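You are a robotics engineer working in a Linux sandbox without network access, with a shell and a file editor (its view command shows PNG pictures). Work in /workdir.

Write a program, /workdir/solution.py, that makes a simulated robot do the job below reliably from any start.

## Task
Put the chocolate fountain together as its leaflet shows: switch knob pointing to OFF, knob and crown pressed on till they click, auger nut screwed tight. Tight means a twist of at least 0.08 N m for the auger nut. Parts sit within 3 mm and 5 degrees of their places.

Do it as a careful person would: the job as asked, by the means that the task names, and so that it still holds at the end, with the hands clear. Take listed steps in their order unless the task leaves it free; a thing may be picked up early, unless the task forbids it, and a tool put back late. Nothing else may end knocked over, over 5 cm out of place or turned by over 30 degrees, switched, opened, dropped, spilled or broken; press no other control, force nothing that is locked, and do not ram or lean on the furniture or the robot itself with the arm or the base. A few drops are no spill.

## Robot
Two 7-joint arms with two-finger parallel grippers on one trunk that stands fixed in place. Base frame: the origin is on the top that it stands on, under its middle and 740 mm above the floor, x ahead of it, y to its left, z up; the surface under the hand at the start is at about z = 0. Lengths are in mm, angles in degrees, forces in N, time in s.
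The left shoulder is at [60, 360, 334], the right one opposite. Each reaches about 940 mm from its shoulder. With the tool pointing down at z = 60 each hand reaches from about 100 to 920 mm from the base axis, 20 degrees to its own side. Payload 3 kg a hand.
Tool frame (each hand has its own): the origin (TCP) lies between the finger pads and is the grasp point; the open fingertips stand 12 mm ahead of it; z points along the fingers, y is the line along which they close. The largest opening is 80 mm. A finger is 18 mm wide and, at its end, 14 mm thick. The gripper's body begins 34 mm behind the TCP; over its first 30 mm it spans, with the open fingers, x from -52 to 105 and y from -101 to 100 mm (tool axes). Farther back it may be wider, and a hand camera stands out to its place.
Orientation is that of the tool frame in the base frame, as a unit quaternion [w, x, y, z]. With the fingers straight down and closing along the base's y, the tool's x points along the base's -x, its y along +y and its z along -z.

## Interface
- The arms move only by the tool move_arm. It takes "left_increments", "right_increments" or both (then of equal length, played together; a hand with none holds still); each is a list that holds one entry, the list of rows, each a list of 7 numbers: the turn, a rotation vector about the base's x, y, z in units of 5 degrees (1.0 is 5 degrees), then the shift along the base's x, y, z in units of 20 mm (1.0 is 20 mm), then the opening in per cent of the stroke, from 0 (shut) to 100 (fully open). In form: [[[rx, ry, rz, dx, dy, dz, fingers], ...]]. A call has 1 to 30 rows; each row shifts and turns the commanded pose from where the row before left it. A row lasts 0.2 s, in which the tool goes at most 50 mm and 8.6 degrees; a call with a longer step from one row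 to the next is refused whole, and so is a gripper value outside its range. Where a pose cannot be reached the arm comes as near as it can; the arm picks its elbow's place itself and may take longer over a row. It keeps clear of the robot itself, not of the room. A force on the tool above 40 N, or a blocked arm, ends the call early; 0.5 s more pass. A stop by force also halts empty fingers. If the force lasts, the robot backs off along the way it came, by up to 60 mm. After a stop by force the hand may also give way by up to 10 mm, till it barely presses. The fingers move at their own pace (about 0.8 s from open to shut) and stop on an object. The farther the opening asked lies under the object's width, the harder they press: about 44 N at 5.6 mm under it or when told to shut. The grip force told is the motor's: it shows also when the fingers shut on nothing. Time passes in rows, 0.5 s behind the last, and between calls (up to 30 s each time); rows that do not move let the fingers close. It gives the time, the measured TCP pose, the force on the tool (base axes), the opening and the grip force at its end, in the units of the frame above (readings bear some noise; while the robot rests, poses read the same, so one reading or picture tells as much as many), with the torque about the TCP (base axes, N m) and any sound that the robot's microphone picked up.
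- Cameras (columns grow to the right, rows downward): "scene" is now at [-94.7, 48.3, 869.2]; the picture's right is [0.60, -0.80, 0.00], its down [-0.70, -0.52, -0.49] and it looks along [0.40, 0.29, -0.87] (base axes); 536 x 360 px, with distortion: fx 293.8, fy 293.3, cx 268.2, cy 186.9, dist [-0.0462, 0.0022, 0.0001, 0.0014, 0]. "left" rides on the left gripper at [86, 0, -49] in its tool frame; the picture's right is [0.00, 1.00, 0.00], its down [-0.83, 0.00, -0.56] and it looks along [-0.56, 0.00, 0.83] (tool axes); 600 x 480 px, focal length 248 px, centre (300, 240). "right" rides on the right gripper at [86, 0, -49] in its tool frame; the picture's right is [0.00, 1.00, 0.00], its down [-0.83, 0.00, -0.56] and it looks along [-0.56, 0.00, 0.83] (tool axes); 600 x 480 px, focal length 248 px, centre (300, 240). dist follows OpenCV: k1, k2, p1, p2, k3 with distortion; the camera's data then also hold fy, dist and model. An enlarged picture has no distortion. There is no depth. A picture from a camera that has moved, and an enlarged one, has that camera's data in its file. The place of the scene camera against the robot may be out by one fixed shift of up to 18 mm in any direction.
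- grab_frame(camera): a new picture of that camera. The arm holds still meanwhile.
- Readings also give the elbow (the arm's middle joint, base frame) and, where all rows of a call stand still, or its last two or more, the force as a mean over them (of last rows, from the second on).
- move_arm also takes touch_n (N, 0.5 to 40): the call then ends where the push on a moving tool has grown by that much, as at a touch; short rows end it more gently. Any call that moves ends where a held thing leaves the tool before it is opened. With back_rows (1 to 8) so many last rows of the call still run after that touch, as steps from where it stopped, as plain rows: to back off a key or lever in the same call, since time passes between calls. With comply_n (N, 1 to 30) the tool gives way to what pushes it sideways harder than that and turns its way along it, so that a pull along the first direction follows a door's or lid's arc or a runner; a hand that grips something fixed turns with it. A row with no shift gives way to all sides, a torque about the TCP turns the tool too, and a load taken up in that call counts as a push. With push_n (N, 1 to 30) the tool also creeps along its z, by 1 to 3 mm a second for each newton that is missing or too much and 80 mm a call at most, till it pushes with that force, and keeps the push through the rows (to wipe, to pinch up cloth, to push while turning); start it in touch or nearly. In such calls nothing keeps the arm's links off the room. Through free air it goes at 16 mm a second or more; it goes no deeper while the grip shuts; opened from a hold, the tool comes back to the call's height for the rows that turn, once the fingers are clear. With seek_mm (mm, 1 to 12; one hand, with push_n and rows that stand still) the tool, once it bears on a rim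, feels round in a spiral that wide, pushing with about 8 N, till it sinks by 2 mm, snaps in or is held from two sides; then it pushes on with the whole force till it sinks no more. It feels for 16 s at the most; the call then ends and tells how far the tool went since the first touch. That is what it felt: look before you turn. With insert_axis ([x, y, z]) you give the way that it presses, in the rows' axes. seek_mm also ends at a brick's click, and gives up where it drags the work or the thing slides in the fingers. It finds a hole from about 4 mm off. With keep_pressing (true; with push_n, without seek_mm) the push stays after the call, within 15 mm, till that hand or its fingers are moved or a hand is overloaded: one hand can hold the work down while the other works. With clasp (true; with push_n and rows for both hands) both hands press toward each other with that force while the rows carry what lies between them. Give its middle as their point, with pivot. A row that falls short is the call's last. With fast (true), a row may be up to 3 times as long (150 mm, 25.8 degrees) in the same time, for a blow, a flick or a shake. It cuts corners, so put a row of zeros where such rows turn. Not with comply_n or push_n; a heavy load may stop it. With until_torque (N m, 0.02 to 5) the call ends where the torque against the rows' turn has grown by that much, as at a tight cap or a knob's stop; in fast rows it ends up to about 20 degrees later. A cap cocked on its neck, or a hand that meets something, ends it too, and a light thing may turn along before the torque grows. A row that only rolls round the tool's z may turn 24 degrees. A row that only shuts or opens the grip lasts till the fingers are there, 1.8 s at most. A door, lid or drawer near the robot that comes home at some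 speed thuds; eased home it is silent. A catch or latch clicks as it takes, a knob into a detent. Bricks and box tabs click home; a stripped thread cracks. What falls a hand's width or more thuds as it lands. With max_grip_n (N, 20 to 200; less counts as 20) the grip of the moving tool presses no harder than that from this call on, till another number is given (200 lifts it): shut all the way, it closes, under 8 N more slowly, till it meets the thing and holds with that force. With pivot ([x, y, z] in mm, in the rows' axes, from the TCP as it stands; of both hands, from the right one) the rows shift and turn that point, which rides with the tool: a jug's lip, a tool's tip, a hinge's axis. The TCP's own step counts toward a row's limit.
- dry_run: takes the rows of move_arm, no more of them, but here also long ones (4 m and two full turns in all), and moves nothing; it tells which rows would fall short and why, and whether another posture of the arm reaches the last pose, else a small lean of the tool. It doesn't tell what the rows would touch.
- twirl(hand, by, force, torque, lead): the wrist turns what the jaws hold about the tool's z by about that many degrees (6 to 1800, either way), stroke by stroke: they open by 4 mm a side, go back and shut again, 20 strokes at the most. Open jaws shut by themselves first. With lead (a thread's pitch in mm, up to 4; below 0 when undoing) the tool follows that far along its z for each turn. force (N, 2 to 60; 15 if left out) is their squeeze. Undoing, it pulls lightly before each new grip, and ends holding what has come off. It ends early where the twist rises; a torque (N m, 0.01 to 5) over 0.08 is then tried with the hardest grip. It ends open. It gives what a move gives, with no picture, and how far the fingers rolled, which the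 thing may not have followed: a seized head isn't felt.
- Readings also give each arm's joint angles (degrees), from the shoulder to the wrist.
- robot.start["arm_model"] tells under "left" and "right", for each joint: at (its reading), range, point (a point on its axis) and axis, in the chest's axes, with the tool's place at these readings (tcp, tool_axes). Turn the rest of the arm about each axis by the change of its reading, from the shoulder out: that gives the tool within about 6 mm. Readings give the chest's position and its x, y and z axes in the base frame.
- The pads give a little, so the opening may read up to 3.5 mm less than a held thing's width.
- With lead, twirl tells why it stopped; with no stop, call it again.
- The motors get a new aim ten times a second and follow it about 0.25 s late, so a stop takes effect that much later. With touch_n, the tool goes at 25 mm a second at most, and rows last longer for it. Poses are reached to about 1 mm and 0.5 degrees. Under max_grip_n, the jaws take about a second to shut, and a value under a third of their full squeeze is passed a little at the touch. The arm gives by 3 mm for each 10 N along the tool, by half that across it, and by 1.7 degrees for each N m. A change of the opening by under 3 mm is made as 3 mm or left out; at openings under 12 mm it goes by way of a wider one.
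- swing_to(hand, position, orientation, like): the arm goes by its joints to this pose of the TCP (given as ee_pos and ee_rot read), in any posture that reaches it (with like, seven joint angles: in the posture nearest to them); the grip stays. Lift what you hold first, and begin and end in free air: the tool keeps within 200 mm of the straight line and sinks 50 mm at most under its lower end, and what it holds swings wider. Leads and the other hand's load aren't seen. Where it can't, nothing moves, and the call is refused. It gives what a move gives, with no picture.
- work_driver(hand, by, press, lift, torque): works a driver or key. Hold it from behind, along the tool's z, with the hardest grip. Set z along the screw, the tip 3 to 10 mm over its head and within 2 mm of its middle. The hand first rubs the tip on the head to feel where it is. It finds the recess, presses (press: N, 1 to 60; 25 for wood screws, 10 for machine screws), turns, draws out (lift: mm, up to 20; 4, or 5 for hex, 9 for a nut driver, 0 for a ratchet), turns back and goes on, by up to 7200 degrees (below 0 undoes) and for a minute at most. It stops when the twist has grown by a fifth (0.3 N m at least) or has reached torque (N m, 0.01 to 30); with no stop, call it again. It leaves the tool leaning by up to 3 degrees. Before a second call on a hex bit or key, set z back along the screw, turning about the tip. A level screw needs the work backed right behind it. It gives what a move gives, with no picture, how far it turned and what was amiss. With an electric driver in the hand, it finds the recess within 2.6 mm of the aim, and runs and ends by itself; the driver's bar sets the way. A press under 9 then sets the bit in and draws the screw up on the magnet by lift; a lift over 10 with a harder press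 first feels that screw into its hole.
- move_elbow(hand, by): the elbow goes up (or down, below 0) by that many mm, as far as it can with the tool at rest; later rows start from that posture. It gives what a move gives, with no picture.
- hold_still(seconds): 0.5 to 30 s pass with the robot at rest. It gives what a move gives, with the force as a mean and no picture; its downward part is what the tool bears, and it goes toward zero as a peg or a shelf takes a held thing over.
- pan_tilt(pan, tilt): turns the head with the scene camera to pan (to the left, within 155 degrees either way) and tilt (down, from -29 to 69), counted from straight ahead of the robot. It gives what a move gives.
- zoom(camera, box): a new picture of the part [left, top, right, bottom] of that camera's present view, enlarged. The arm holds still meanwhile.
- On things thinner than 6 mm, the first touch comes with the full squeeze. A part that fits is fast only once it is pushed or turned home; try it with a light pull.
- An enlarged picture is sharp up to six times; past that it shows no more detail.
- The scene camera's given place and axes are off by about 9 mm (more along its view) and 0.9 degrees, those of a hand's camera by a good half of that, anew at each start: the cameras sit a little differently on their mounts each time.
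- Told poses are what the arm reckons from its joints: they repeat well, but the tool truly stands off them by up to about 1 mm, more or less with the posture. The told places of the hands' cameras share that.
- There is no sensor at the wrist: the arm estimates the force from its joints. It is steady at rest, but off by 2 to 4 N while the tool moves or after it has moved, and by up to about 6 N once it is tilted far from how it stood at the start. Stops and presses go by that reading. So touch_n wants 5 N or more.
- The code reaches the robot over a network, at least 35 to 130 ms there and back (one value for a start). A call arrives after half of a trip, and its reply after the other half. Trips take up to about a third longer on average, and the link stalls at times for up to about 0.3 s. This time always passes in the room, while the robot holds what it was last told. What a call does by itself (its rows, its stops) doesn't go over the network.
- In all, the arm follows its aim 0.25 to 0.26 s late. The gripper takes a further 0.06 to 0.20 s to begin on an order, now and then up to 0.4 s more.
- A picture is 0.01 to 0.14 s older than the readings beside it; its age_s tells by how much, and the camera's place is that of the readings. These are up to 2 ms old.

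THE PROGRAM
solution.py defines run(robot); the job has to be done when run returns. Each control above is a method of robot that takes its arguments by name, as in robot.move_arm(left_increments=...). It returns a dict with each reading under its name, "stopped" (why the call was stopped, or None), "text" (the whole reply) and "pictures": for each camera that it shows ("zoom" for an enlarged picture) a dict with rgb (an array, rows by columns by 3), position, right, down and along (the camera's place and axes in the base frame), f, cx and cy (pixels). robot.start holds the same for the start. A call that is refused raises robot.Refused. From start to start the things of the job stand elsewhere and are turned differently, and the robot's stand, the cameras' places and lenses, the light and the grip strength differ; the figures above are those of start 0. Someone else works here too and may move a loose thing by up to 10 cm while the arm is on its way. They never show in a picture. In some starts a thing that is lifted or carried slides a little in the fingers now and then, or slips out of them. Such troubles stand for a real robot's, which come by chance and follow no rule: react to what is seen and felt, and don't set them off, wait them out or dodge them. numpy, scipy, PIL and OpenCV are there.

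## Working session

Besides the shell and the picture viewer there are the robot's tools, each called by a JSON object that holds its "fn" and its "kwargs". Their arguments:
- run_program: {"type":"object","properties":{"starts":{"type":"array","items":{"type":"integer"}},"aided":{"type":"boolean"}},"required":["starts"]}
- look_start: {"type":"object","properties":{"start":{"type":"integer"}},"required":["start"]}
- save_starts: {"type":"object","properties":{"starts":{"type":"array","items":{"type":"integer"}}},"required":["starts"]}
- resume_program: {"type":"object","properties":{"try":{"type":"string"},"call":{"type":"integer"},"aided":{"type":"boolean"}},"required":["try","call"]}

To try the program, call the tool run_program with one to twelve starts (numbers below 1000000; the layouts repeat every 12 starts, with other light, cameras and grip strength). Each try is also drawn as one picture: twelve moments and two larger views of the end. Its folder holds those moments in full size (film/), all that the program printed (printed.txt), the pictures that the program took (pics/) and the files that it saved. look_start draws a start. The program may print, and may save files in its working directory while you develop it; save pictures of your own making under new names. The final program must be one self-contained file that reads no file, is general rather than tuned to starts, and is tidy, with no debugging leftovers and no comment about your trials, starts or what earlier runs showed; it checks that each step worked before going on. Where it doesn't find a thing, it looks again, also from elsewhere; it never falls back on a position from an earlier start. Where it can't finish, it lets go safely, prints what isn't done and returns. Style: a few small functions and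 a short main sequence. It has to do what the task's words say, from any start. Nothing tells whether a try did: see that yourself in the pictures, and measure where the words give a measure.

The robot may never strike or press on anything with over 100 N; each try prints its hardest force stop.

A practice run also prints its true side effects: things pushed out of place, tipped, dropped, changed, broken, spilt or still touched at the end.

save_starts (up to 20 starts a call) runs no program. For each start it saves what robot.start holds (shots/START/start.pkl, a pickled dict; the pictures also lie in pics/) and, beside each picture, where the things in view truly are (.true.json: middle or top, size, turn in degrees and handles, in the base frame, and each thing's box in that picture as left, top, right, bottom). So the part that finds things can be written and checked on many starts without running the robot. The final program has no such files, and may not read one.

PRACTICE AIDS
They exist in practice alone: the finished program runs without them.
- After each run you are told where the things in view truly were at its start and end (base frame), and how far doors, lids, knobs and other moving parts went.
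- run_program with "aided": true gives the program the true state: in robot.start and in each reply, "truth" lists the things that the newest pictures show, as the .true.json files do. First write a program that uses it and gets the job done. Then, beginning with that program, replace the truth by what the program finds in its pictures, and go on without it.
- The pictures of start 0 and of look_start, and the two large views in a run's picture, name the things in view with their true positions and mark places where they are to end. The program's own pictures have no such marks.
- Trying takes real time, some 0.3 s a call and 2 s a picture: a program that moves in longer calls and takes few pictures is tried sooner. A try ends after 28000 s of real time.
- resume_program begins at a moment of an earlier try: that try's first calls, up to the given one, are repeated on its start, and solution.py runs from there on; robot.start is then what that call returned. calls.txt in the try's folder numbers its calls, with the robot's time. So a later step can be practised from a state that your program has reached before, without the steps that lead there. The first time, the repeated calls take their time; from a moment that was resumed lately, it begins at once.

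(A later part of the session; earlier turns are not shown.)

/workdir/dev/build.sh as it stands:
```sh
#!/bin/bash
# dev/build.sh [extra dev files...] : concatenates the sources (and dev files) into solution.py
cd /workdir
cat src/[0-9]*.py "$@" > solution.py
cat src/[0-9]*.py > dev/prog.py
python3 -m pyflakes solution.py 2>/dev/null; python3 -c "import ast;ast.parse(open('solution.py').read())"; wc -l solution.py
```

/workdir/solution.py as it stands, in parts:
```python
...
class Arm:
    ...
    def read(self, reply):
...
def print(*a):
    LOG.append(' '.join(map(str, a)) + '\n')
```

{"fn": "run_program", "kwargs": {"starts": [169,170,171,172,173,174,175,176,177,178,179,180], "aided": true}}

```text
start 169: the program ran to its end; ended at 807 s after 452 calls; force stops 0; side effects: none; picture: runs/066_start169/film.png
truly, at the start (base frame, mm): fountain base middle [345.0, 480.0, 40.0], turned -94.0 degrees; steel basin middle [385.0, 690.0, 22.0], turned -65.0 degrees; auger middle [223.0, 688.0, 79.0], turned -52.0 degrees; tower middle [121.0, 655.0, 65.0], turned -57.0 degrees; large tier middle [400.0, 310.0, 13.0], turned -90.0 degrees; medium tier middle [269.0, 330.0, 13.0], turned -95.0 degrees; small tier middle [310.0, 195.0, 12.0], turned -90.0 degrees; switch knob middle [170.0, 248.0, 9.0], turned 8.0 degrees; crown middle [416.0, 200.0, 9.0], turned -81.0 degrees; auger nut middle [185.0, 471.0, 12.0], turned -77.0 degrees; pump leaflet middle [589.0, 140.0, 133.0], turned -90.0 degrees; thumb nut middle [309.0, -76.0, 123.0], turned -90.0 degrees; drying stand middle [223.0, 688.0, 12.0], turned -72.0 degrees; thumb nut middle [265.0, 1.0, 123.0], turned -90.0 degrees; clamp ring middle [265.0, -39.0, 116.0], turned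 -90.0 degrees; pump housing middle [265.0, -67.0, 97.0], turned -90.0 degrees
truly, at the end (base frame, mm): fountain base middle [318.0, 529.0, 40.0], turned -89.0 degrees; steel basin middle [345.0, 530.0, 74.0], turned -88.0 degrees; auger middle [346.0, 530.0, 133.0], turned -88.0 degrees; tower middle [353.0, 530.0, 120.0], turned -88.0 degrees; large tier middle [345.0, 529.0, 108.0], turned -58.0 degrees; medium tier middle [345.0, 529.0, 135.0], turned -64.0 degrees; small tier middle [345.0, 529.0, 159.0], turned -28.0 degrees; switch knob middle [243.0, 527.0, 35.0], turned -89.0 degrees; crown middle [345.0, 530.0, 185.0], turned -21.0 degrees; auger nut middle [346.0, 530.0, 203.0], turned -9.0 degrees; thumb nut middle [309.0, -76.0, 123.0], turned -90.0 degrees; drying stand middle [223.0, 688.0, 12.0], turned -72.0 degrees; thumb nut middle [221.0, -76.0, 123.0], turned -90.0 degrees; clamp ring middle [265.0, -39.0, 116.0], turned -90.0 degrees; pump housing middle [265.0, -67.0, 97.0], turned -90.0 degrees; lock cap middle [265.0, -50.0, 94.0], turned -90.0 degrees
Trouble: the base is not where it was expected.
Trouble: BLOCKED auger [-1.04 -0.41 27.21] [ 1.   0.2 -0.1]
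t 806.7 calls 452

start 170: the program ran to its end; ended at 789 s after 425 calls; force stops 0; side effects: none; picture: runs/066_start170/film.png
truly, at the start (base frame, mm): fountain base middle [357.0, 466.0, 40.0], turned -89.0 degrees; steel basin middle [385.0, 690.0, 22.0], turned -65.0 degrees; auger middle [219.0, 636.0, 79.0], turned -93.0 degrees; tower middle [367.0, 831.0, 65.0], turned -39.0 degrees; large tier middle [400.0, 310.0, 13.0], turned -90.0 degrees; medium tier middle [208.0, 315.0, 13.0], turned -103.0 degrees; small tier middle [310.0, 195.0, 12.0], turned -90.0 degrees; switch knob middle [208.0, 216.0, 9.0], turned -46.0 degrees; crown middle [449.0, 161.0, 9.0], turned -75.0 degrees; pump leaflet middle [589.0, 140.0, 133.0], turned -90.0 degrees; thumb nut middle [309.0, -76.0, 123.0], turned -90.0 degrees; fountain leaflet middle [589.0, 570.0, 133.0], turned -90.0 degrees; thumb nut middle [265.0, 1.0, 123.0], turned -90.0 degrees; clamp ring middle [265.0, -39.0, 116.0], turned -90.0 degrees; pump housing middle [265.0, -67.0, 97.0], turned -90.0 degrees; thumb nut middle [221.0, -76.0, 123.0], turned -90.0 degrees
truly, at the end (base frame, mm): fountain base middle [356.0, 466.0, 40.0], turned -89.0 degrees; steel basin middle [383.0, 467.0, 74.0], turned 151.0 degrees; auger middle [384.0, 467.0, 133.0], turned -93.0 degrees; tower middle [391.0, 467.0, 120.0], turned -89.0 degrees; large tier middle [383.0, 467.0, 108.0], turned -116.0 degrees; medium tier middle [383.0, 467.0, 135.0], turned -103.0 degrees; small tier middle [383.0, 467.0, 159.0], turned -56.0 degrees; switch knob middle [282.0, 465.0, 35.0], turned -89.0 degrees; crown middle [383.0, 467.0, 185.0], turned -71.0 degrees; auger nut middle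 [384.0, 467.0, 203.0], turned 157.0 degrees; thumb nut middle [309.0, -76.0, 123.0], turned -90.0 degrees; drying stand middle [219.0, 636.0, 12.0], turned -113.0 degrees; thumb nut middle [221.0, -76.0, 123.0], turned -90.0 degrees; clamp ring middle [265.0, -39.0, 116.0], turned -90.0 degrees; pump housing middle [265.0, -67.0, 97.0], turned -90.0 degrees; lock cap middle [265.0, -50.0, 94.0], turned -90.0 degrees
Trouble: the tower slipped out of the fingers.
t 788.6 calls 425

start 171: the program ran to its end; ended at 687 s after 399 calls; force stops 0; side effects: none; picture: runs/066_start171/film.png
truly, at the start (base frame, mm): fountain base middle [357.0, 477.0, 40.0], turned -96.0 degrees; steel basin middle [385.0, 690.0, 22.0], turned -65.0 degrees; large tier middle [400.0, 310.0, 13.0], turned -90.0 degrees; medium tier middle [215.0, 317.0, 13.0], turned -82.0 degrees; small tier middle [310.0, 195.0, 12.0], turned -90.0 degrees; switch knob middle [100.0, 240.0, 9.0], turned 0.0 degrees; crown middle [439.0, 185.0, 9.0], turned -76.0 degrees; pump leaflet middle [589.0, 140.0, 133.0], turned -90.0 degrees; fountain leaflet middle [589.0, 570.0, 133.0], turned -90.0 degrees; prize wheel leaflet middle [675.0, -187.0, 133.0], turned 0.0 degrees; thumb nut middle [309.0, -76.0, 123.0], turned -90.0 degrees; feeder leaflet middle [791.0, 320.0, 133.0], turned 90.0 degrees; thumb nut middle [265.0, 1.0, 123.0], turned -90.0 degrees; clamp ring middle [265.0, -39.0, 116.0], turned -90.0 degrees; pump housing middle [265.0, -67.0, 97.0], turned -90.0 degrees; gable middle [953.0, 90.0, 66.0], turned 180.0 degrees
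truly, at the end (base frame, mm): fountain base middle [357.0, 477.0, 40.0], turned -96.0 degrees; steel basin middle [384.0, 474.0, 74.0], turned -95.0 degrees; auger middle [385.0, 474.0, 133.0], turned -98.0 degrees; tower middle [392.0, 474.0, 120.0], turned -96.0 degrees; large tier middle [384.0, 475.0, 108.0], turned -93.0 degrees; medium tier middle [384.0, 475.0, 135.0], turned -35.0 degrees; small tier middle [384.0, 475.0, 159.0], turned -33.0 degrees; switch knob middle [283.0, 485.0, 35.0], turned -96.0 degrees; crown middle [384.0, 475.0, 185.0], turned -45.0 degrees; auger nut middle [385.0, 474.0, 203.0], turned -151.0 degrees; thumb nut middle [309.0, -76.0, 123.0], turned -90.0 degrees; drying stand middle [174.0, 642.0, 12.0], turned -79.0 degrees; thumb nut middle [221.0, -76.0, 123.0], turned -90.0 degrees; clamp ring middle [265.0, -39.0, 116.0], turned -90.0 degrees; pump housing middle [265.0, -67.0, 97.0], turned -90.0 degrees; lock cap middle [265.0, -50.0, 94.0], turned -90.0 degrees
t 687.0 calls 399

start 172: the program ran to its end; ended at 769 s after 430 calls; force stops 0; side effects: none; picture: runs/066_start172/film.png
truly, at the start (base frame, mm): fountain base middle [351.0, 479.0, 40.0], turned -96.0 degrees; steel basin middle [385.0, 690.0, 22.0], turned -65.0 degrees; auger middle [233.0, 641.0, 79.0], turned -64.0 degrees; tower middle [140.0, 680.0, 65.0], turned -16.0 degrees; large tier middle [400.0, 310.0, 13.0], turned -90.0 degrees; medium tier middle [263.0, 315.0, 13.0], turned -80.0 degrees; small tier middle [310.0, 195.0, 12.0], turned -90.0 degrees; switch knob middle [168.0, 284.0, 9.0], turned -39.0 degrees; crown middle [446.0, 157.0, 9.0], turned -67.0 degrees; auger nut middle [194.0, 560.0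, 12.0], turned -106.0 degrees; pump leaflet middle [589.0, 140.0, 133.0], turned -90.0 degrees; thumb nut middle [309.0, -76.0, 123.0], turned -90.0 degrees; thumb nut middle [265.0, 1.0, 123.0], turned -90.0 degrees; clamp ring middle [265.0, -39.0, 116.0], turned -90.0 degrees; prize wheel leaflet middle [675.0, -187.0, 133.0], turned 0.0 degrees; pump housing middle [265.0, -67.0, 97.0], turned -90.0 degrees
truly, at the end (base frame, mm): fountain base middle [351.0, 479.0, 40.0], turned -96.0 degrees; steel basin middle [378.0, 476.0, 74.0], turned -96.0 degrees; auger middle [378.0, 476.0, 133.0], turned -97.0 degrees; tower middle [386.0, 475.0, 120.0], turned -96.0 degrees; large tier middle [378.0, 476.0, 108.0], turned -105.0 degrees; medium tier middle [377.0, 476.0, 135.0], turned -30.0 degrees; small tier middle [377.0, 476.0, 159.0], turned -35.0 degrees; switch knob middle [277.0, 486.0, 35.0], turned -96.0 degrees; crown middle [378.0, 476.0, 185.0], turned -65.0 degrees; auger nut middle [378.0, 476.0, 203.0], turned -173.0 degrees; thumb nut middle [309.0, -76.0, 123.0], turned -90.0 degrees; drying stand middle [233.0, 641.0, 12.0], turned -84.0 degrees; thumb nut middle [221.0, -76.0, 123.0], turned -90.0 degrees; clamp ring middle [265.0, -39.0, 116.0], turned -90.0 degrees; pump housing middle [265.0, -67.0, 97.0], turned -90.0 degrees; lock cap middle [265.0, -50.0, 94.0], turned -90.0 degrees
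Trouble: the crown is not where it was expected.
t 768.7 calls 430

start 173: the program ran to its end; ended at 787 s after 436 calls; force stops 0; side effects: none; picture: runs/066_start173/film.png
truly, at the start (base frame, mm): fountain base middle [355.0, 470.0, 40.0], turned -87.0 degrees; steel basin middle [385.0, 690.0, 22.0], turned -65.0 degrees; auger middle [192.0, 629.0, 79.0], turned -78.0 degrees; tower middle [314.0, 837.0, 65.0], turned -57.0 degrees; large tier middle [400.0, 310.0, 13.0], turned -90.0 degrees; medium tier middle [258.0, 305.0, 13.0], turned -85.0 degrees; small tier middle [310.0, 195.0, 12.0], turned -90.0 degrees; switch knob middle [133.0, 256.0, 9.0], turned -13.0 degrees; crown middle [391.0, 209.0, 9.0], turned -82.0 degrees; auger nut middle [190.0, 501.0, 12.0], turned -107.0 degrees; pump leaflet middle [589.0, 140.0, 133.0], turned -90.0 degrees; thumb nut middle [309.0, -76.0, 123.0], turned -90.0 degrees; thumb nut middle [265.0, 1.0, 123.0], turned -90.0 degrees; prize wheel leaflet middle [675.0, -186.0, 133.0], turned 0.0 degrees; feeder leaflet middle [791.0, 320.0, 133.0], turned 90.0 degrees; clamp ring middle [265.0, -39.0, 116.0], turned -90.0 degrees
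truly, at the end (base frame, mm): fountain base middle [355.0, 470.0, 40.0], turned -87.0 degrees; steel basin middle [383.0, 472.0, 74.0], turned -87.0 degrees; auger middle [382.0, 472.0, 133.0], turned -90.0 degrees; tower middle [391.0, 472.0, 120.0], turned -87.0 degrees; large tier middle [383.0, 472.0, 108.0], turned -84.0 degrees; medium tier middle [384.0, 471.0, 135.0], turned -82.0 degrees; small tier middle [384.0, 471.0, 159.0], turned -58.0 degrees; switch knob middle [280.0, 467.0, 35.0], turned -87.0 degrees; crown middle [383.0, 471.0, 185.0], turned -80.0 degrees; auger nut middle [382.0, 472.0, 203.0], turned 178.0 degrees; thumb nut middle [309.0, -76.0, 123.0], turned -90.0 degrees; thumb nut middle [221.0, -76.0, 123.0], turned -90.0 degrees; drying stand middle [192.0, 629.0, 12.0], turned -98.0 degrees; clamp ring middle [265.0, -39.0, 116.0], turned -90.0 degrees; pump housing middle [265.0, -67.0, 97.0], turned -90.0 degrees; lock cap middle [265.0, -50.0, 94.0], turned -90.0 degrees
Trouble: the basin slipped out of the fingers.
t 786.6 calls 436

start 174: the program ran to its end; ended at 716 s after 417 calls; force stops 0; side effects: none; picture: runs/066_start174/film.png
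truly, at the start (base frame, mm): fountain base middle [353.0, 481.0, 40.0], turned -94.0 degrees; steel basin middle [385.0, 690.0, 22.0], turned -65.0 degrees; auger middle [217.0, 645.0, 79.0], turned -66.0 degrees; large tier middle [400.0, 310.0, 13.0], turned -90.0 degrees; medium tier middle [260.0, 299.0, 13.0], turned -89.0 degrees; small tier middle [310.0, 195.0, 12.0], turned -90.0 degrees; switch knob middle [139.0, 257.0, 9.0], turned -24.0 degrees; crown middle [408.0, 203.0, 9.0], turned -92.0 degrees; pump leaflet middle [589.0, 140.0, 133.0], turned -90.0 degrees; thumb nut middle [309.0, -76.0, 123.0], turned -90.0 degrees; thumb nut middle [265.0, 1.0, 123.0], turned -90.0 degrees; fountain leaflet middle [589.0, 570.0, 133.0], turned -90.0 degrees; clamp ring middle [265.0, -39.0, 116.0], turned -90.0 degrees; prize wheel leaflet middle [675.0, -186.0, 133.0], turned 0.0 degrees; drying stand middle [217.0, 645.0, 12.0], turned -86.0 degrees; pump housing middle [265.0, -67.0, 97.0], turned -90.0 degrees
truly, at the end (base frame, mm): fountain base middle [353.0, 481.0, 40.0], turned -94.0 degrees; steel basin middle [381.0, 480.0, 74.0], turned -94.0 degrees; auger middle [381.0, 480.0, 133.0], turned -96.0 degrees; tower middle [389.0, 479.0, 120.0], turned -93.0 degrees; large tier middle [381.0, 480.0, 108.0], turned -65.0 degrees; medium tier middle [382.0, 480.0, 135.0], turned -60.0 degrees; small tier middle [381.0, 480.0, 159.0], turned -33.0 degrees; switch knob middle [279.0, 486.0, 35.0], turned -94.0 degrees; crown middle [381.0, 480.0, 185.0], turned -60.0 degrees; auger nut middle [381.0, 480.0, 203.0], turned -121.0 degrees; thumb nut middle [309.0, -76.0, 123.0], turned -90.0 degrees; drying stand middle [217.0, 645.0, 12.0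], turned -86.0 degrees; thumb nut middle [221.0, -76.0, 123.0], turned -90.0 degrees; clamp ring middle [265.0, -39.0, 116.0], turned -90.0 degrees; pump housing middle [265.0, -67.0, 97.0], turned -90.0 degrees; lock cap middle [265.0, -50.0, 94.0], turned -90.0 degrees
t 716.4 calls 417

start 175: the program ran to its end; ended at 705 s after 392 calls; force stops 0; side effects: none; picture: runs/066_start175/film.png
truly, at the start (base frame, mm): fountain base middle [337.0, 490.0, 40.0], turned -90.0 degrees; steel basin middle [385.0, 690.0, 22.0], turned -65.0 degrees; auger middle [220.0, 659.0, 79.0], turned -71.0 degrees; tower middle [116.0, 635.0, 65.0], turned -36.0 degrees; large tier middle [386.0, 336.0, 13.0], turned -92.0 degrees; medium tier middle [195.0, 337.0, 13.0], turned -87.0 degrees; small tier middle [301.0, 214.0, 12.0], turned -96.0 degrees; switch knob middle [135.0, 210.0, 9.0], turned -33.0 degrees; crown middle [418.0, 232.0, 9.0], turned -108.0 degrees; auger nut middle [198.0, 523.0, 12.0], turned -85.0 degrees; thumb nut middle [309.0, -76.0, 123.0], turned -90.0 degrees; pump leaflet middle [589.0, 140.0, 133.0], turned -90.0 degrees; thumb nut middle [265.0, 1.0, 123.0], turned -90.0 degrees; clamp ring middle [265.0, -39.0, 116.0], turned -90.0 degrees; pump housing middle [265.0, -67.0, 97.0], turned -90.0 degrees; thumb nut middle [221.0, -76.0, 123.0], turned -90.0 degrees
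truly, at the end (base frame, mm): fountain base middle [337.0, 490.0, 40.0], turned -90.0 degrees; steel basin middle [365.0, 490.0, 74.0], turned -90.0 degrees; auger middle [365.0, 490.0, 133.0], turned -91.0 degrees; tower middle [373.0, 490.0, 120.0], turned -90.0 degrees; large tier middle [365.0, 490.0, 108.0], turned -31.0 degrees; medium tier middle [364.0, 489.0, 135.0], turned -55.0 degrees; small tier middle [365.0, 490.0, 159.0], turned -36.0 degrees; switch knob middle [263.0, 490.0, 35.0], turned -90.0 degrees; crown middle [365.0, 490.0, 185.0], turned -73.0 degrees; auger nut middle [365.0, 490.0, 203.0], turned -91.0 degrees; thumb nut middle [309.0, -76.0, 123.0], turned -90.0 degrees; drying stand middle [220.0, 659.0, 12.0], turned -91.0 degrees; thumb nut middle [221.0, -76.0, 123.0], turned -90.0 degrees; clamp ring middle [265.0, -39.0, 116.0], turned -90.0 degrees; pump housing middle [265.0, -67.0, 97.0], turned -90.0 degrees; lock cap middle [265.0, -50.0, 94.0], turned -90.0 degrees
t 705.0 calls 392

start 176: the program ran to its end; ended at 835 s after 471 calls; force stops 0; side effects: none; picture: runs/066_start176/film.png
truly, at the start (base frame, mm): fountain base middle [316.0, 471.0, 40.0], turned -91.0 degrees; steel basin middle [385.0, 690.0, 22.0], turned -65.0 degrees; auger middle [181.0, 654.0, 79.0], turned -81.0 degrees; tower middle [202.0, 754.0, 65.0], turned -71.0 degrees; large tier middle [404.0, 312.0, 13.0], turned -94.0 degrees; medium tier middle [250.0, 327.0, 13.0], turned -90.0 degrees; small tier middle [310.0, 195.0, 12.0], turned -90.0 degrees; switch knob middle [126.0, 226.0, 9.0], turned -22.0 degrees; crown middle [392.0, 152.0, 9.0], turned -55.0 degrees; auger nut middle [205.0, 581.0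, 12.0], turned -103.0 degrees; pump leaflet middle [589.0, 140.0, 133.0], turned -90.0 degrees; thumb nut middle [309.0, -76.0, 123.0], turned -90.0 degrees; drying stand middle [181.0, 654.0, 12.0], turned -101.0 degrees; thumb nut middle [265.0, 1.0, 123.0], turned -90.0 degrees; prize wheel leaflet middle [675.0, -187.0, 133.0], turned 0.0 degrees; clamp ring middle [265.0, -39.0, 116.0], turned -90.0 degrees
truly, at the end (base frame, mm): fountain base middle [344.0, 482.0, 40.0], turned -90.0 degrees; steel basin middle [372.0, 482.0, 74.0], turned -89.0 degrees; auger middle [372.0, 482.0, 133.0], turned -90.0 degrees; tower middle [380.0, 482.0, 120.0], turned -89.0 degrees; large tier middle [372.0, 482.0, 108.0], turned -95.0 degrees; medium tier middle [372.0, 482.0, 135.0], turned -52.0 degrees; small tier middle [372.0, 482.0, 159.0], turned -27.0 degrees; switch knob middle [270.0, 481.0, 35.0], turned -89.0 degrees; crown middle [372.0, 482.0, 185.0], turned 0.0 degrees; auger nut middle [372.0, 482.0, 203.0], turned -168.0 degrees; thumb nut middle [309.0, -76.0, 123.0], turned -90.0 degrees; drying stand middle [181.0, 654.0, 12.0], turned -101.0 degrees; thumb nut middle [221.0, -76.0, 123.0], turned -90.0 degrees; clamp ring middle [265.0, -39.0, 116.0], turned -90.0 degrees; pump housing middle [265.0, -67.0, 97.0], turned -90.0 degrees; lock cap middle [265.0, -50.0, 94.0], turned -90.0 degrees
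Trouble: the large tier slipped out of the fingers.
Trouble: the medium tier slipped out of the fingers.
t 835.2 calls 471

start 177: the program ran to its end; ended at 710 s after 400 calls; force stops 0; side effects: none; picture: runs/066_start177/film.png
truly, at the start (base frame, mm): fountain base middle [352.0, 480.0, 40.0], turned -91.0 degrees; steel basin middle [386.0, 692.0, 22.0], turned -68.0 degrees; auger middle [215.0, 649.0, 79.0], turned -76.0 degrees; tower middle [202.0, 794.0, 65.0], turned -52.0 degrees; large tier middle [400.0, 312.0, 13.0], turned -94.0 degrees; medium tier middle [232.0, 315.0, 13.0], turned -77.0 degrees; small tier middle [310.0, 195.0, 12.0], turned -90.0 degrees; switch knob middle [215.0, 218.0, 9.0], turned -48.0 degrees; crown middle [439.0, 192.0, 9.0], turned -95.0 degrees; pump leaflet middle [589.0, 140.0, 133.0], turned -90.0 degrees; thumb nut middle [309.0, -76.0, 123.0], turned -90.0 degrees; thumb nut middle [265.0, 1.0, 123.0], turned -90.0 degrees; prize wheel leaflet middle [675.0, -187.0, 133.0], turned 0.0 degrees; clamp ring middle [265.0, -39.0, 116.0], turned -90.0 degrees; pump housing middle [265.0, -67.0, 97.0], turned -90.0 degrees; fountain leaflet middle [589.0, 570.0, 133.0], turned -90.0 degrees
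truly, at the end (base frame, mm): fountain base middle [352.0, 480.0, 40.0], turned -91.0 degrees; steel basin middle [379.0, 479.0, 74.0], turned -91.0 degrees; auger middle [379.0, 480.0, 133.0], turned -96.0 degrees; tower middle [387.0, 479.0, 120.0], turned -91.0 degrees; large tier middle [378.0, 479.0, 108.0], turned -118.0 degrees; medium tier middle [379.0, 478.0, 135.0], turned -22.0 degrees; small tier middle [379.0, 478.0, 159.0], turned -34.0 degrees; switch knob middle [277.0, 482.0, 35.0], turned -91.0 degrees; crown middle [379.0, 479.0, 185.0], turned -55.0 degrees; auger nut middle [379.0, 480.0, 203.0], turned -129.0 degrees; thumb nut middle [309.0, -76.0, 123.0], turned -90.0 degrees; drying stand middle [215.0, 649.0, 12.0], turned -96.0 degrees; thumb nut middle [221.0, -76.0, 123.0], turned -90.0 degrees; clamp ring middle [265.0, -39.0, 116.0], turned -90.0 degrees; pump housing middle [265.0, -67.0, 97.0], turned -90.0 degrees; lock cap middle [265.0, -50.0, 94.0], turned -90.0 degrees
t 709.8 calls 400

start 178: the program ran to its end; ended at 657 s after 379 calls; force stops 0; side effects: none; picture: runs/066_start178/film.png
truly, at the start (base frame, mm): fountain base middle [355.0, 476.0, 40.0], turned -85.0 degrees; steel basin middle [381.0, 703.0, 22.0], turned -72.0 degrees; large tier middle [400.0, 310.0, 13.0], turned -90.0 degrees; medium tier middle [234.0, 307.0, 13.0], turned -102.0 degrees; small tier middle [310.0, 195.0, 12.0], turned -90.0 degrees; switch knob middle [163.0, 190.0, 9.0], turned -35.0 degrees; crown middle [440.0, 188.0, 9.0], turned -73.0 degrees; pump leaflet middle [589.0, 140.0, 133.0], turned -90.0 degrees; thumb nut middle [309.0, -76.0, 123.0], turned -90.0 degrees; thumb nut middle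 [265.0, 1.0, 123.0], turned -90.0 degrees; clamp ring middle [265.0, -39.0, 116.0], turned -90.0 degrees; pump housing middle [265.0, -67.0, 97.0], turned -90.0 degrees; fountain leaflet middle [589.0, 570.0, 133.0], turned -90.0 degrees; thumb nut middle [221.0, -76.0, 123.0], turned -90.0 degrees; pump motor middle [265.0, -50.0, 61.0], turned -90.0 degrees; prize wheel leaflet middle [675.0, -186.0, 133.0], turned 0.0 degrees
truly, at the end (base frame, mm): fountain base middle [355.0, 476.0, 40.0], turned -85.0 degrees; steel basin middle [382.0, 479.0, 74.0], turned -85.0 degrees; auger middle [382.0, 479.0, 133.0], turned -85.0 degrees; tower middle [390.0, 479.0, 120.0], turned -85.0 degrees; large tier middle [382.0, 478.0, 108.0], turned -112.0 degrees; medium tier middle [382.0, 478.0, 135.0], turned -63.0 degrees; small tier middle [382.0, 478.0, 159.0], turned -49.0 degrees; switch knob middle [281.0, 470.0, 35.0], turned -85.0 degrees; crown middle [382.0, 479.0, 185.0], turned -39.0 degrees; auger nut middle [382.0, 479.0, 203.0], turned -113.0 degrees; thumb nut middle [309.0, -76.0, 123.0], turned -90.0 degrees; thumb nut middle [221.0, -76.0, 123.0], turned -90.0 degrees; clamp ring middle [265.0, -39.0, 116.0], turned -90.0 degrees; pump housing middle [265.0, -67.0, 97.0], turned -90.0 degrees; drying stand middle [146.0, 596.0, 12.0], turned -66.0 degrees; lock cap middle [265.0, -50.0, 94.0], turned -90.0 degrees
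t 656.8 calls 379

start 179: the program ran to its end; ended at 702 s after 401 calls; force stops 0; side effects: none; picture: runs/066_start179/film.png
truly, at the start (base frame, mm): fountain base middle [355.0, 481.0, 40.0], turned -89.0 degrees; steel basin middle [385.0, 690.0, 22.0], turned -65.0 degrees; auger middle [147.0, 621.0, 79.0], turned -42.0 degrees; tower middle [221.0, 766.0, 65.0], turned -42.0 degrees; large tier middle [389.0, 316.0, 13.0], turned -85.0 degrees; medium tier middle [221.0, 333.0, 13.0], turned -98.0 degrees; small tier middle [310.0, 195.0, 12.0], turned -90.0 degrees; switch knob middle [231.0, 196.0, 9.0], turned 4.0 degrees; crown middle [403.0, 138.0, 9.0], turned -91.0 degrees; auger nut middle [174.0, 524.0, 12.0], turned -102.0 degrees; thumb nut middle [309.0, -76.0, 123.0], turned -90.0 degrees; pump leaflet middle [589.0, 140.0, 133.0], turned -90.0 degrees; thumb nut middle [265.0, 1.0, 123.0], turned -90.0 degrees; clamp ring middle [265.0, -39.0, 116.0], turned -90.0 degrees; pump housing middle [265.0, -67.0, 97.0], turned -90.0 degrees; thumb nut middle [221.0, -76.0, 123.0], turned -90.0 degrees
truly, at the end (base frame, mm): fountain base middle [355.0, 481.0, 40.0], turned -89.0 degrees; steel basin middle [382.0, 482.0, 74.0], turned -89.0 degrees; auger middle [383.0, 481.0, 133.0], turned -92.0 degrees; tower middle [390.0, 482.0, 120.0], turned -89.0 degrees; large tier middle [382.0, 482.0, 108.0], turned -50.0 degrees; medium tier middle [382.0, 482.0, 135.0], turned -75.0 degrees; small tier middle [382.0, 482.0, 159.0], turned -31.0 degrees; switch knob middle [281.0, 479.0, 35.0], turned -89.0 degrees; crown middle [382.0, 482.0, 185.0], turned -34.0 degrees; auger nut middle [383.0, 481.0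, 203.0], turned 171.0 degrees; thumb nut middle [309.0, -76.0, 123.0], turned -90.0 degrees; thumb nut middle [221.0, -76.0, 123.0], turned -90.0 degrees; clamp ring middle [265.0, -39.0, 116.0], turned -90.0 degrees; drying stand middle [147.0, 621.0, 12.0], turned -62.0 degrees; pump housing middle [265.0, -67.0, 97.0], turned -90.0 degrees; lock cap middle [265.0, -50.0, 94.0], turned -90.0 degrees
t 702.4 calls 401

start 180: the program ran to its end; ended at 727 s after 413 calls; force stops 0; side effects: none; picture: runs/066_start180/film.png
truly, at the start (base frame, mm): fountain base middle [335.0, 466.0, 40.0], turned -92.0 degrees; steel basin middle [385.0, 690.0, 22.0], turned -65.0 degrees; auger middle [199.0, 650.0, 79.0], turned -86.0 degrees; tower middle [236.0, 808.0, 65.0], turned -31.0 degrees; large tier middle [400.0, 310.0, 13.0], turned -90.0 degrees; medium tier middle [217.0, 311.0, 13.0], turned -100.0 degrees; small tier middle [310.0, 195.0, 12.0], turned -90.0 degrees; switch knob middle [110.0, 253.0, 9.0], turned -20.0 degrees; crown middle [402.0, 175.0, 9.0], turned -70.0 degrees; auger nut middle [176.0, 554.0, 12.0], turned -99.0 degrees; pump leaflet middle [589.0, 140.0, 133.0], turned -90.0 degrees; thumb nut middle [309.0, -76.0, 123.0], turned -90.0 degrees; prize wheel leaflet middle [675.0, -187.0, 133.0], turned 0.0 degrees; thumb nut middle [265.0, 1.0, 123.0], turned -90.0 degrees; clamp ring middle [265.0, -39.0, 116.0], turned -90.0 degrees; pump housing middle [265.0, -67.0, 97.0], turned -90.0 degrees
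truly, at the end (base frame, mm): fountain base middle [335.0, 466.0, 40.0], turned -92.0 degrees; steel basin middle [362.0, 465.0, 74.0], turned -92.0 degrees; auger middle [362.0, 466.0, 133.0], turned 175.0 degrees; tower middle [370.0, 465.0, 120.0], turned -92.0 degrees; large tier middle [362.0, 465.0, 108.0], turned -59.0 degrees; medium tier middle [362.0, 465.0, 135.0], turned -37.0 degrees; small tier middle [362.0, 464.0, 159.0], turned -36.0 degrees; switch knob middle [260.0, 469.0, 35.0], turned -92.0 degrees; crown middle [362.0, 465.0, 185.0], turned -12.0 degrees; auger nut middle [362.0, 466.0, 203.0], turned -130.0 degrees; thumb nut middle [309.0, -76.0, 123.0], turned -90.0 degrees; drying stand middle [199.0, 650.0, 12.0], turned -106.0 degrees; thumb nut middle [221.0, -76.0, 123.0], turned -90.0 degrees; clamp ring middle [265.0, -39.0, 116.0], turned -90.0 degrees; pump housing middle [265.0, -67.0, 97.0], turned -90.0 degrees; lock cap middle [265.0, -50.0, 94.0], turned -90.0 degrees
t 726.9 calls 413
```

```bash
cd /workdir; grep -B9 -A12 "BLOCKED" runs/066_start169/log.txt | sed 's/ plan-q.*//' | cut -c1-190; for d in runs/066*; do echo -n "$(grep -c "'snap'" $d/log.txt)/$(grep twirl $d/log.txt | tail -1 | grep -c 'twist at the wrist rose to the torque') "; done; echo; grep -h "BLOCKED" runs/06[016]*/log.txt runs/042*/log.txt 2>/dev/null| cut -c1-80
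```

```text
[212] t=310.1 fit#85 auger HELD at [222.72 686.55  61.09] yaw -53.1 tilt 0.2 moved [-0.01  0.94 -0.48] [ 0.19  0.26 -1.34] share 0.88 (0.1s)
[214] t=314.8 reach [364. 543. 240.] lean 8 q [-84. -36.  54. 153.  31.  63. -23.]
[215] t=314.8 fit#86 drive at [344.8  529.47  64.  ] yaw -178.4 tilt 0.0 moved [ 0.19 -0.48  0.  ] [0. 0. 0.] share 0.97 (0.0s)
[217] t=316.4 fit#87 auger HELD at [344.44 529.21  93.09] yaw -88.6 tilt 0.1 moved [ 0.05 -0.11 -0.06] [-0.05 -0.01  0.07] share 0.88 (1.1s)
[217] t=316.4 fit#88 auger HELD at [344.42 529.2   93.08] yaw -88.9 tilt 0.1 moved [ 0.03 -0.12 -0.07] [-0.06  0.   -0.2 ] share 0.88 (0.1s)
   align auger [0.53, 0.5, 0.55, 0.67]
[222] t=322.8 move_arm stopped=stopped in row 5 (left hand): TOUCH z=[344.4, 529.1, 202.4] F=[0.0, -0.3, 0.6] gap=9.3 {}
[223] t=339.8 move_arm stopped=None z=[342.4, 529.2, 200.9] F=[0.8, -1.3, 7.2] gap=9.3 {'the left tool went since the first touch': [-2.0, -0.3, -1.4]}
[224] t=341.0 move_arm stopped=stopped in row 3 (left hand): TOUCH z=[342.6, 529.1, 200.9] F=[-0.5, 0.5, 2.5] gap=9.3 {}
Trouble: BLOCKED auger [-1.04 -0.41 27.21] [ 1.   0.2 -0.1]
=== checkpoint auger_held after call 225 t=342.2
[226] t=342.2 fit#89 auger HELD at [343.48 528.04  94.61] yaw -89.8 tilt 0.2 moved [ 0.09 -0.41  1.6 ] [-0.17 -0.12 -1.57] share 0.87 (0.2s)
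[226] t=342.2 fit#90 auger HELD at [343.47 528.06  94.61] yaw -89.9 tilt 0.2 moved [ 0.08 -0.39  1.6 ] [-0.16 -0.11 -1.64] share 0.87 (0.1s)
[228] t=345.1 reach [363. 542. 239.] lean 8 q [-80. -33.  50. 154.  28.  60. -19.]
[229] t=345.1 fit#91 drive at [344.65 529.35  64.  ] yaw -178.4 tilt 0.0 moved [-0.16 -0.12  0.  ] [0. 0. 0.] share 0.97 (0.1s)
[231] t=346.7 fit#92 auger HELD at [343.7  528.88  92.8 ] yaw -89.1 tilt 0.1 moved [ 0.   -0.05 -0.03] [-0.02  0.01 -0.59] share 0.88 (0.5s)
[231] t=346.7 fit#93 auger HELD at [343.69 528.9   92.74] yaw -87.7 tilt 0.1 moved [-0.01 -0.04 -0.09] [-0.04  0.06  0.88] share 0.87 (0.2s)
   align auger [0.6, 0.56, 0.59, 0.5]
   fed auger [0.33 0.46 0.98] [1.7 1.4 0.2]
[239] t=356.0 fit#94 auger at [344.79 529.41  65.81] yaw -86.3 tilt 0.1 moved [ 0.15  0.06 -0.19] [ 0.05 -0.04  2.32] share 0.87 (1.1s)
TRUE auger [345.0, 530.0, 133.0] [66.0, 200.0] yaw -87.0 tilt 0
=== checkpoint auger_done after call 239 t=356.0
2/1 2/1 2/1 2/1 2/1 2/1 2/1 2/1 2/1 2/1 2/1 2/1 
Trouble: BLOCKED auger [-1.04 -0.41 27.21] [ 1.   0.2 -0.1]
```

```bash
cd /workdir && dev/build.sh && wc solution.py && awk 'length>120' solution.py | wc -l && grep -n -i -E "debug|trial|open\(|pickle|truth|np\.save|imwrite|start [0-9]" solution.py | head; python3 -c "import ast;ast.parse(open('solution.py').read());print('ok')"
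```

```text
1514 solution.py
 1514  9956 75834 solution.py
0
ok
```

```bash
cd /workdir && cat src/1_geometry.py src/2_parts.py
```

```text
"""Assemble the chocolate fountain in the order of its leaflet.

Every part is found with the hand cameras by fitting its outline to pictures, gripped from above,
measured again in the hand, fed onto its seat with a force limit, and checked there by eye.
The left arm builds. A part that it cannot grip fit for mounting, as after a fall, is first stood on a free spot,
if need be by way of the right hand.
Lengths are in mm and angles in degrees; poses are 4 x 4 matrices in the base frame.
"""
from contextlib import suppress
from copy import copy
from dataclasses import dataclass
from functools import cached_property
from itertools import product

import cv2
import numpy as np
from numpy.linalg import inv, norm
from scipy.optimize import least_squares
from scipy.sparse.csgraph import dijkstra
from scipy.spatial.transform import Rotation


class Stuck(Exception):
    """A step did not work out."""


class OutOfReach(Stuck):
    """The arm cannot get there in any of the ways offered."""


# ---------------------------------------------------------------- poses

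def shift(x=0., y=0., z=0.):
    pose = np.eye(4)
    pose[:3, 3] = x, y, z
    return pose


def turn(x=0., y=0., z=0.):
    pose = np.eye(4)
    pose[:3, :3] = Rotation.from_rotvec([x, y, z], degrees=True).as_matrix()
    return pose


def nudges(steps):
    """Poses for rows of (shift x, y, z, turn x, y, z)."""
    steps = np.asarray(steps, float)
    poses = np.zeros(steps.shape[:-1] + (4, 4)) + np.eye(4)
    poses[..., :3, :3] = Rotation.from_rotvec(steps[..., 3:], degrees=True).as_matrix()
    poses[..., :3, 3] = steps[..., :3]
    return poses


def apply(poses, points):
    return points @ np.swapaxes(poses[..., :3, :3], -1, -2) + poses[..., None, :3, 3]


def difference(start, end):
    """The shift and the rotation vector, in base axes, that lead from one pose to another."""
    spin = Rotation.from_matrix(end[..., :3, :3] @ np.swapaxes(start[..., :3, :3], -1, -2))
    return end[..., :3, 3] - start[..., :3, 3], spin.as_rotvec(degrees=True)


def yaw_of(pose):
    return np.degrees(np.arctan2(pose[1, 0], pose[0, 0]))


def tilt_of(pose):
    return np.degrees(np.arccos(np.clip(pose[2, 2], -1, 1)))


def upright(pose, z):
    """The same place and turn, standing straight at this height."""
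    return shift(*pose[:2, 3], z) @ turn(z=yaw_of(pose))


def pointing_down(heading=0., lean=0.):
    """The tool's turn with its camera facing `heading` and the fingers swung that way by `lean`."""
    return turn(z=heading) @ turn(y=-lean) @ turn(y=180)


# ---------------------------------------------------------------- the parts
# A part's frame has its origin in the middle of its underside, with z up.

def polar(radius, angle):
    return radius * np.cos(np.radians(angle)), radius * np.sin(np.radians(angle))


def curve(points):
    """An edge along these points. An edge is a function of the eye's place: points and tangents."""
    points = np.array(points, float)
    tangents = np.diff(points, axis=0)
    return lambda eye: ((points[1:] + points[:-1]) / 2, tangents / norm(tangents, axis=1, keepdims=True))


def line(start, end, count=8):
    return curve(np.linspace(start, end, count + 1))


def circle(radius, z, at=(0, 0)):
    count = int(12 + 1.5 * radius)
    x, y = polar(radius / np.cos(np.pi / count), np.linspace(0, 360, count + 1))
    return curve(np.c_[x + at[0], y + at[1], np.full_like(x, z)])


def square(half, z):
    corners = [(half, half, z), (-half, half, z), (-half, -half, z), (half, -half, z)]
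    return [line(corners[k - 1], corners[k], 5) for k in range(4)]


def skyline(radius, z):
    """The far half of a circle: the outline of a rounded top."""
    def edge(eye):
        points, tangents = circle(radius, z)(eye)
        far = points[:, :2] @ eye[:2] < 0
        return points[far], tangents[far]
    return edge


def flanks(radius, low, high, at=(0, 0)):
    """The two outlines of an upright cylinder."""
    def edge(eye):
        away = eye[:2] - at
        half = np.arccos(min(1., radius / norm(away)))
        angles = np.degrees(np.arctan2(away[1], away[0]) + np.array([-half, half]))
        heights = np.linspace(low, high, int(3 + (high - low) / 2.5) if half > 0.9 else 0)
        points = np.array([[*np.add(at, polar(radius, a)), z] for a in angles for z in heights]).reshape(-1, 3)
        return points, np.tile([0., 0., 1.], (len(points), 1))
    return edge


def solid(low, high, outer, inner=0., at=(0, 0)):
    """An upright tube; a pair of radii (at the foot, at the top) makes it conical."""
    return [*at, low, high, *np.broadcast_to(outer, 2), *np.broadcast_to(inner, 2)]


@dataclass
class Handle:
    """A place to grip from any side: across an upright axis or, at a radius from it, across a canted wall."""
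    z: float
    width: float
    radius: float = 0
    cant: float = 0
    at: tuple = (0, 0)
    under: float = 0        # how far round from the part's top the hand has to come

    def holds(self, headings, leans):
        """The tool's poses, in the part's frame, with the fingers on it."""
        return np.array([shift(*self.at) @ turn(z=heading) @ shift(0, self.radius, self.z) @ turn(x=self.cant)
                         @ pointing_down(0, lean) @ turn(z=roll) @ shift(z=-3)
                         for heading, lean, roll in product(headings, leans, (0, 180) if self.radius else (0,))
                         if abs(lean) >= self.under])


@dataclass(eq=False)
class Part:
    name: str
    radius: float
    height: float
    edges: list             # what is fitted to pictures
    solids: list            # what hides edges and is in the hand's way
    skin: tuple = ()        # radius and height of a ring on it, and its tint there against the table's
    rough: list = ()        # further edges that show from afar
    marks: list = ()        # edges that tell how it is turned
    period: float = 0       # it fits again after this turn; 0 if it fits at any turn
    grip_z: float = 0       # height of the TCP when it is gripped
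    width: float = 0        # its width there
    lean: float = 19        # how far the hand may lean when it mounts it
    handles: list = ()      # where it can be gripped once it has fallen
    steady: float = 0       # from this tilt it still rights itself
    onto: 'Part' = None     # what it is fed onto
    seat: tuple = ()        # its place in the base's frame
    travel: float = 0       # how far above its seat it is still free
    snug: float = 0         # how much of that way it has to be pressed or screwed

    @property
    def size(self):
        return max(self.radius, self.height / 2)

    @cached_property
    def tubes(self):
        """Its solids as straight tubes, a cone in steps: x, y, bottom, top, outer and inner radius."""
        tubes = []
        for x, y, low, high, *radii in self.solids:
            levels = np.linspace([low, *radii[::2]], [high, *radii[1::2]], 2 + int(abs(radii[0] - radii[1]) / 8))
            tubes += [[x, y, a[0], b[0], max(a[1], b[1]), min(a[2], b[2])] for a, b in zip(levels, levels[1:])]
        return np.float32(tubes).T

    @cached_property
    def rims(self):
        """Points round the foot and the top of each of its solids."""
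        return np.array([(x + dx, y + dy, z) for x, y, low, high, *radii in self.solids
                         for z, radius in zip((low, high), radii)
                         for dx, dy in zip(*polar(radius, np.arange(0, 360, 30)))])

    def distances(self, pose, points):
        """How far these points are from each of its tubes."""
        x, y, z = np.moveaxis(np.float32(apply(inv(pose), points)), -1, 0)[..., None]
        at_x, at_y, low, high, outer, inner = self.tubes
        radius = np.hypot(x - at_x, y - at_y)
        return np.hypot(radius - radius.clip(inner, outer), z - z.clip(low, high))


def resting(part, pose):
    """This pose, raised or lowered till the part touches the table."""
    return shift(z=-apply(pose, part.rims)[:, 2].min()) @ pose


def gaps_to(scene, points):
    """How far each of these points is from the parts of a scene."""
    return np.min([part.distances(pose, points).min(-1) for part, pose in scene.items()], 0)


def tier(name, bore, skirt, height, seat_z):
    collar, inside = bore + 3.3, np.sqrt(bore ** 2 - 9 ** 2)
    handles = [Handle(height - 2, 2 * collar), Handle(8.5, skirt - inside, (skirt + inside) / 2),
               Handle(4.5, 4, skirt - 7.5, -130)]        # the collar, from the bore to the rim, and the skirt's wall
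    return Part(name, skirt, height,
                [circle(bore, height), skyline(bore + 2.9, height - 0.1), skyline(bore, height - 13.35),
                 circle(skirt, 0), flanks(collar, height - 8, height - 1.5)],
                [solid(height - 13.3, height - 0.3, collar, bore),
                 solid(0, height - 10, (skirt, collar), (skirt - 3, bore + 1))],
                (0.77 * skirt, 7, -0.45, 0.39, 0.26), grip_z=height + 3.5, width=2 * collar, handles=handles, steady=30,
                onto=TOWER, seat=(0, 0, seat_z), travel=201 - seat_z)


PINS = [polar(36, angle) for angle in (60, 180, 300)]
FLIGHT = np.array([(*polar(12.1, 30 * k), 16.7 + 1.45 * k) for k in range(61)])     # the corners of the auger's screw

BASE = Part('base', 75, 80,
            [circle(50, 52), flanks(15.9, 54, 63), circle(15.9, 52), skyline(15.85, 64)],
            [solid(0, 52, (75, 64)), solid(52, 64, 16), solid(0, 26, 44, at=(88, 0))],
            (58, 50, -0.07, 0.88, 0.42),
            marks=[line((75, side * 44, 26), (115, side * 41, 26)) for side in (-1, 1)]
            + [line((130, -25, 26), (130, 25, 26))], period=360, grip_z=67, width=32, seat=(0, 0, 0))
DRIVE = Part('drive', 3, 16, square(1.95, 16) + square(3, 14.2), [solid(0, 14, 2.9)], seat=(0, 0, 64))
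SHAFT = Part('switch shaft', 3, 11, [circle(2.25, 11), flanks(3, 3, 9.5)], [solid(0, 11, (3, 2.2))], seat=(102, 0, 26))
KNOB = Part('switch knob', 14, 17,
            [skyline(13.15, 16.2), circle(13.7, 0), flanks(13.85, 1, 10)], [solid(0, 16, (13.7, 13))],
            (10, 17, -0.5, 0.08, -0.02),
            marks=[line((-2.1, side * 4.1, 17.5), (12.3, 0, 17.5), 16) for side in (-1, 1)]
            + [line((-2.1, -4, 17.5), (-2.1, 4, 17.5))], period=360,
            grip_z=17, width=28, lean=31, handles=[Handle(9, 28)], steady=35,
            onto=SHAFT, seat=(102, 0, 26), travel=12, snug=2)
BASIN = Part('basin', 80, 44,
             [circle(16.45, 12), circle(47.1, 3), flanks(20, 4, 10)],
             [solid(0, 12, 20, 16.4), solid(0, 3, 47, 16.4), solid(2, 34, (48, 80), (46, 77.5)),
              solid(34, 44, 80, 77.5)] + [solid(3, 14, (3, 2), at=pin) for pin in PINS],
             rough=[circle(78, 44)],
             marks=[edge for pin in PINS for edge in (circle(2.05, 14, pin), flanks(3, 4, 12, pin))], period=120,
             grip_z=16.5, width=40, lean=8, handles=[Handle(13.5, 40), Handle(37, 3, 79)], steady=20,
             onto=BASE, seat=(0, 0, 52), travel=29)
STAND = Part('drying stand', 28, 24, [circle(27, 12), circle(28, 0)], [solid(0, 12, 28), solid(12, 24, 3)],
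             (22, 12, 0.19, 0.29, 0.42))
AUGER = Part('auger', 12, 134,
             [flanks(5, 107, 124), circle(4.3, 125), circle(2, 134), flanks(3, 126, 132), flanks(9.5, 1, 13),
              circle(9.5, 0)],
             [solid(0, 16, 9.5), solid(18, 86, 10.5), solid(16, 124.5, 5), solid(125, 134, (3, 2))],
             marks=[curve(FLIGHT), curve(FLIGHT[:49] - [0, 0, 1.5]), line(FLIGHT[60], (5.5, 0, 104), 16)]
             + [line(FLIGHT[k], FLIGHT[k + 1], 8) for k in range(48, 60)], period=90,
             grip_z=121, width=10, steady=3,
             handles=[Handle(116, 10), Handle(55, 24), Handle(85, 24), Handle(8, 19), Handle(130, 6)],
             onto=DRIVE, seat=(0, 0, 66), travel=15)
TOWER = Part('tower', 42.5, 130,
             [circle(13.35, 130), skyline(15.5, 129.8), flanks(16, 104, 128), flanks(19.5, 80, 100), flanks(23, 56, 76),
              flanks(26.5, 24, 52)],
             [solid(102, 130, 16, 13.5), solid(78, 102, 19.5, 13.5), solid(54, 78, 23, 13.5),
              solid(20, 54, 26.5, 13.5)] + [solid(0, 12, 6.5, 3.4, pin) for pin in PINS],
             rough=[circle(16, 130), circle(19, 102), circle(22.5, 78), circle(26, 54)],
             marks=[edge for pin in PINS for edge in (circle(3.35, 12, pin), circle(6.4, 11.7, pin))], period=120,
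             grip_z=118, width=32, steady=12,
             handles=[Handle(116, 32), Handle(90, 39), Handle(66, 46), Handle(40, 53)]
             + [Handle(6, 13, at=pin) for pin in PINS],
             onto=BASIN, seat=(0, 0, 55), travel=146)
LARGE = tier('large tier', 23.45, 60, 26, 95)
MEDIUM = tier('medium tier', 19.95, 49, 25, 122)
SMALL = tier('small tier', 16.45, 38, 24, 147)
CROWN = Part('crown', 20.5, 18,
             [circle(17.45, 18), circle(5.9, 13.5), flanks(20.5, 13, 17), skyline(20.4, 17.8), circle(19.5, 0.3)],
             [solid(0, 17.8, (19.5, 20.3), 17.5), solid(8, 11, 18, 13.5), solid(8, 13.5, 8.7, 5.9)],
             (19, 18, -0.35, 0.25, 0.13), grip_z=17, width=41, handles=[Handle(10, 41)], steady=35,
             onto=TOWER, seat=(0, 0, 176), travel=25, snug=2)
NUT = Part('auger nut', 12, 23,
           [skyline(11.25, 22.6), flanks(11.85, 14, 21), circle(11.8, 12.5), flanks(8, 1, 8), circle(8, 0)],
           [solid(0, 12, 8), solid(12.5, 22.4, (11.8, 11))],
           (6, 23, 0.67, 0.12, 0.08), grip_z=24, width=24, lean=0, steady=18,
           handles=[Handle(-2, 16, under=120), Handle(17, 24)],
           onto=AUGER, seat=(0, 0, 191), travel=10, snug=6)
FIXED = [BASE, DRIVE, SHAFT]
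TIERS = [LARGE, MEDIUM, SMALL]
STEPS = [KNOB, BASIN, AUGER, TOWER, *TIERS, CROWN, NUT]
```

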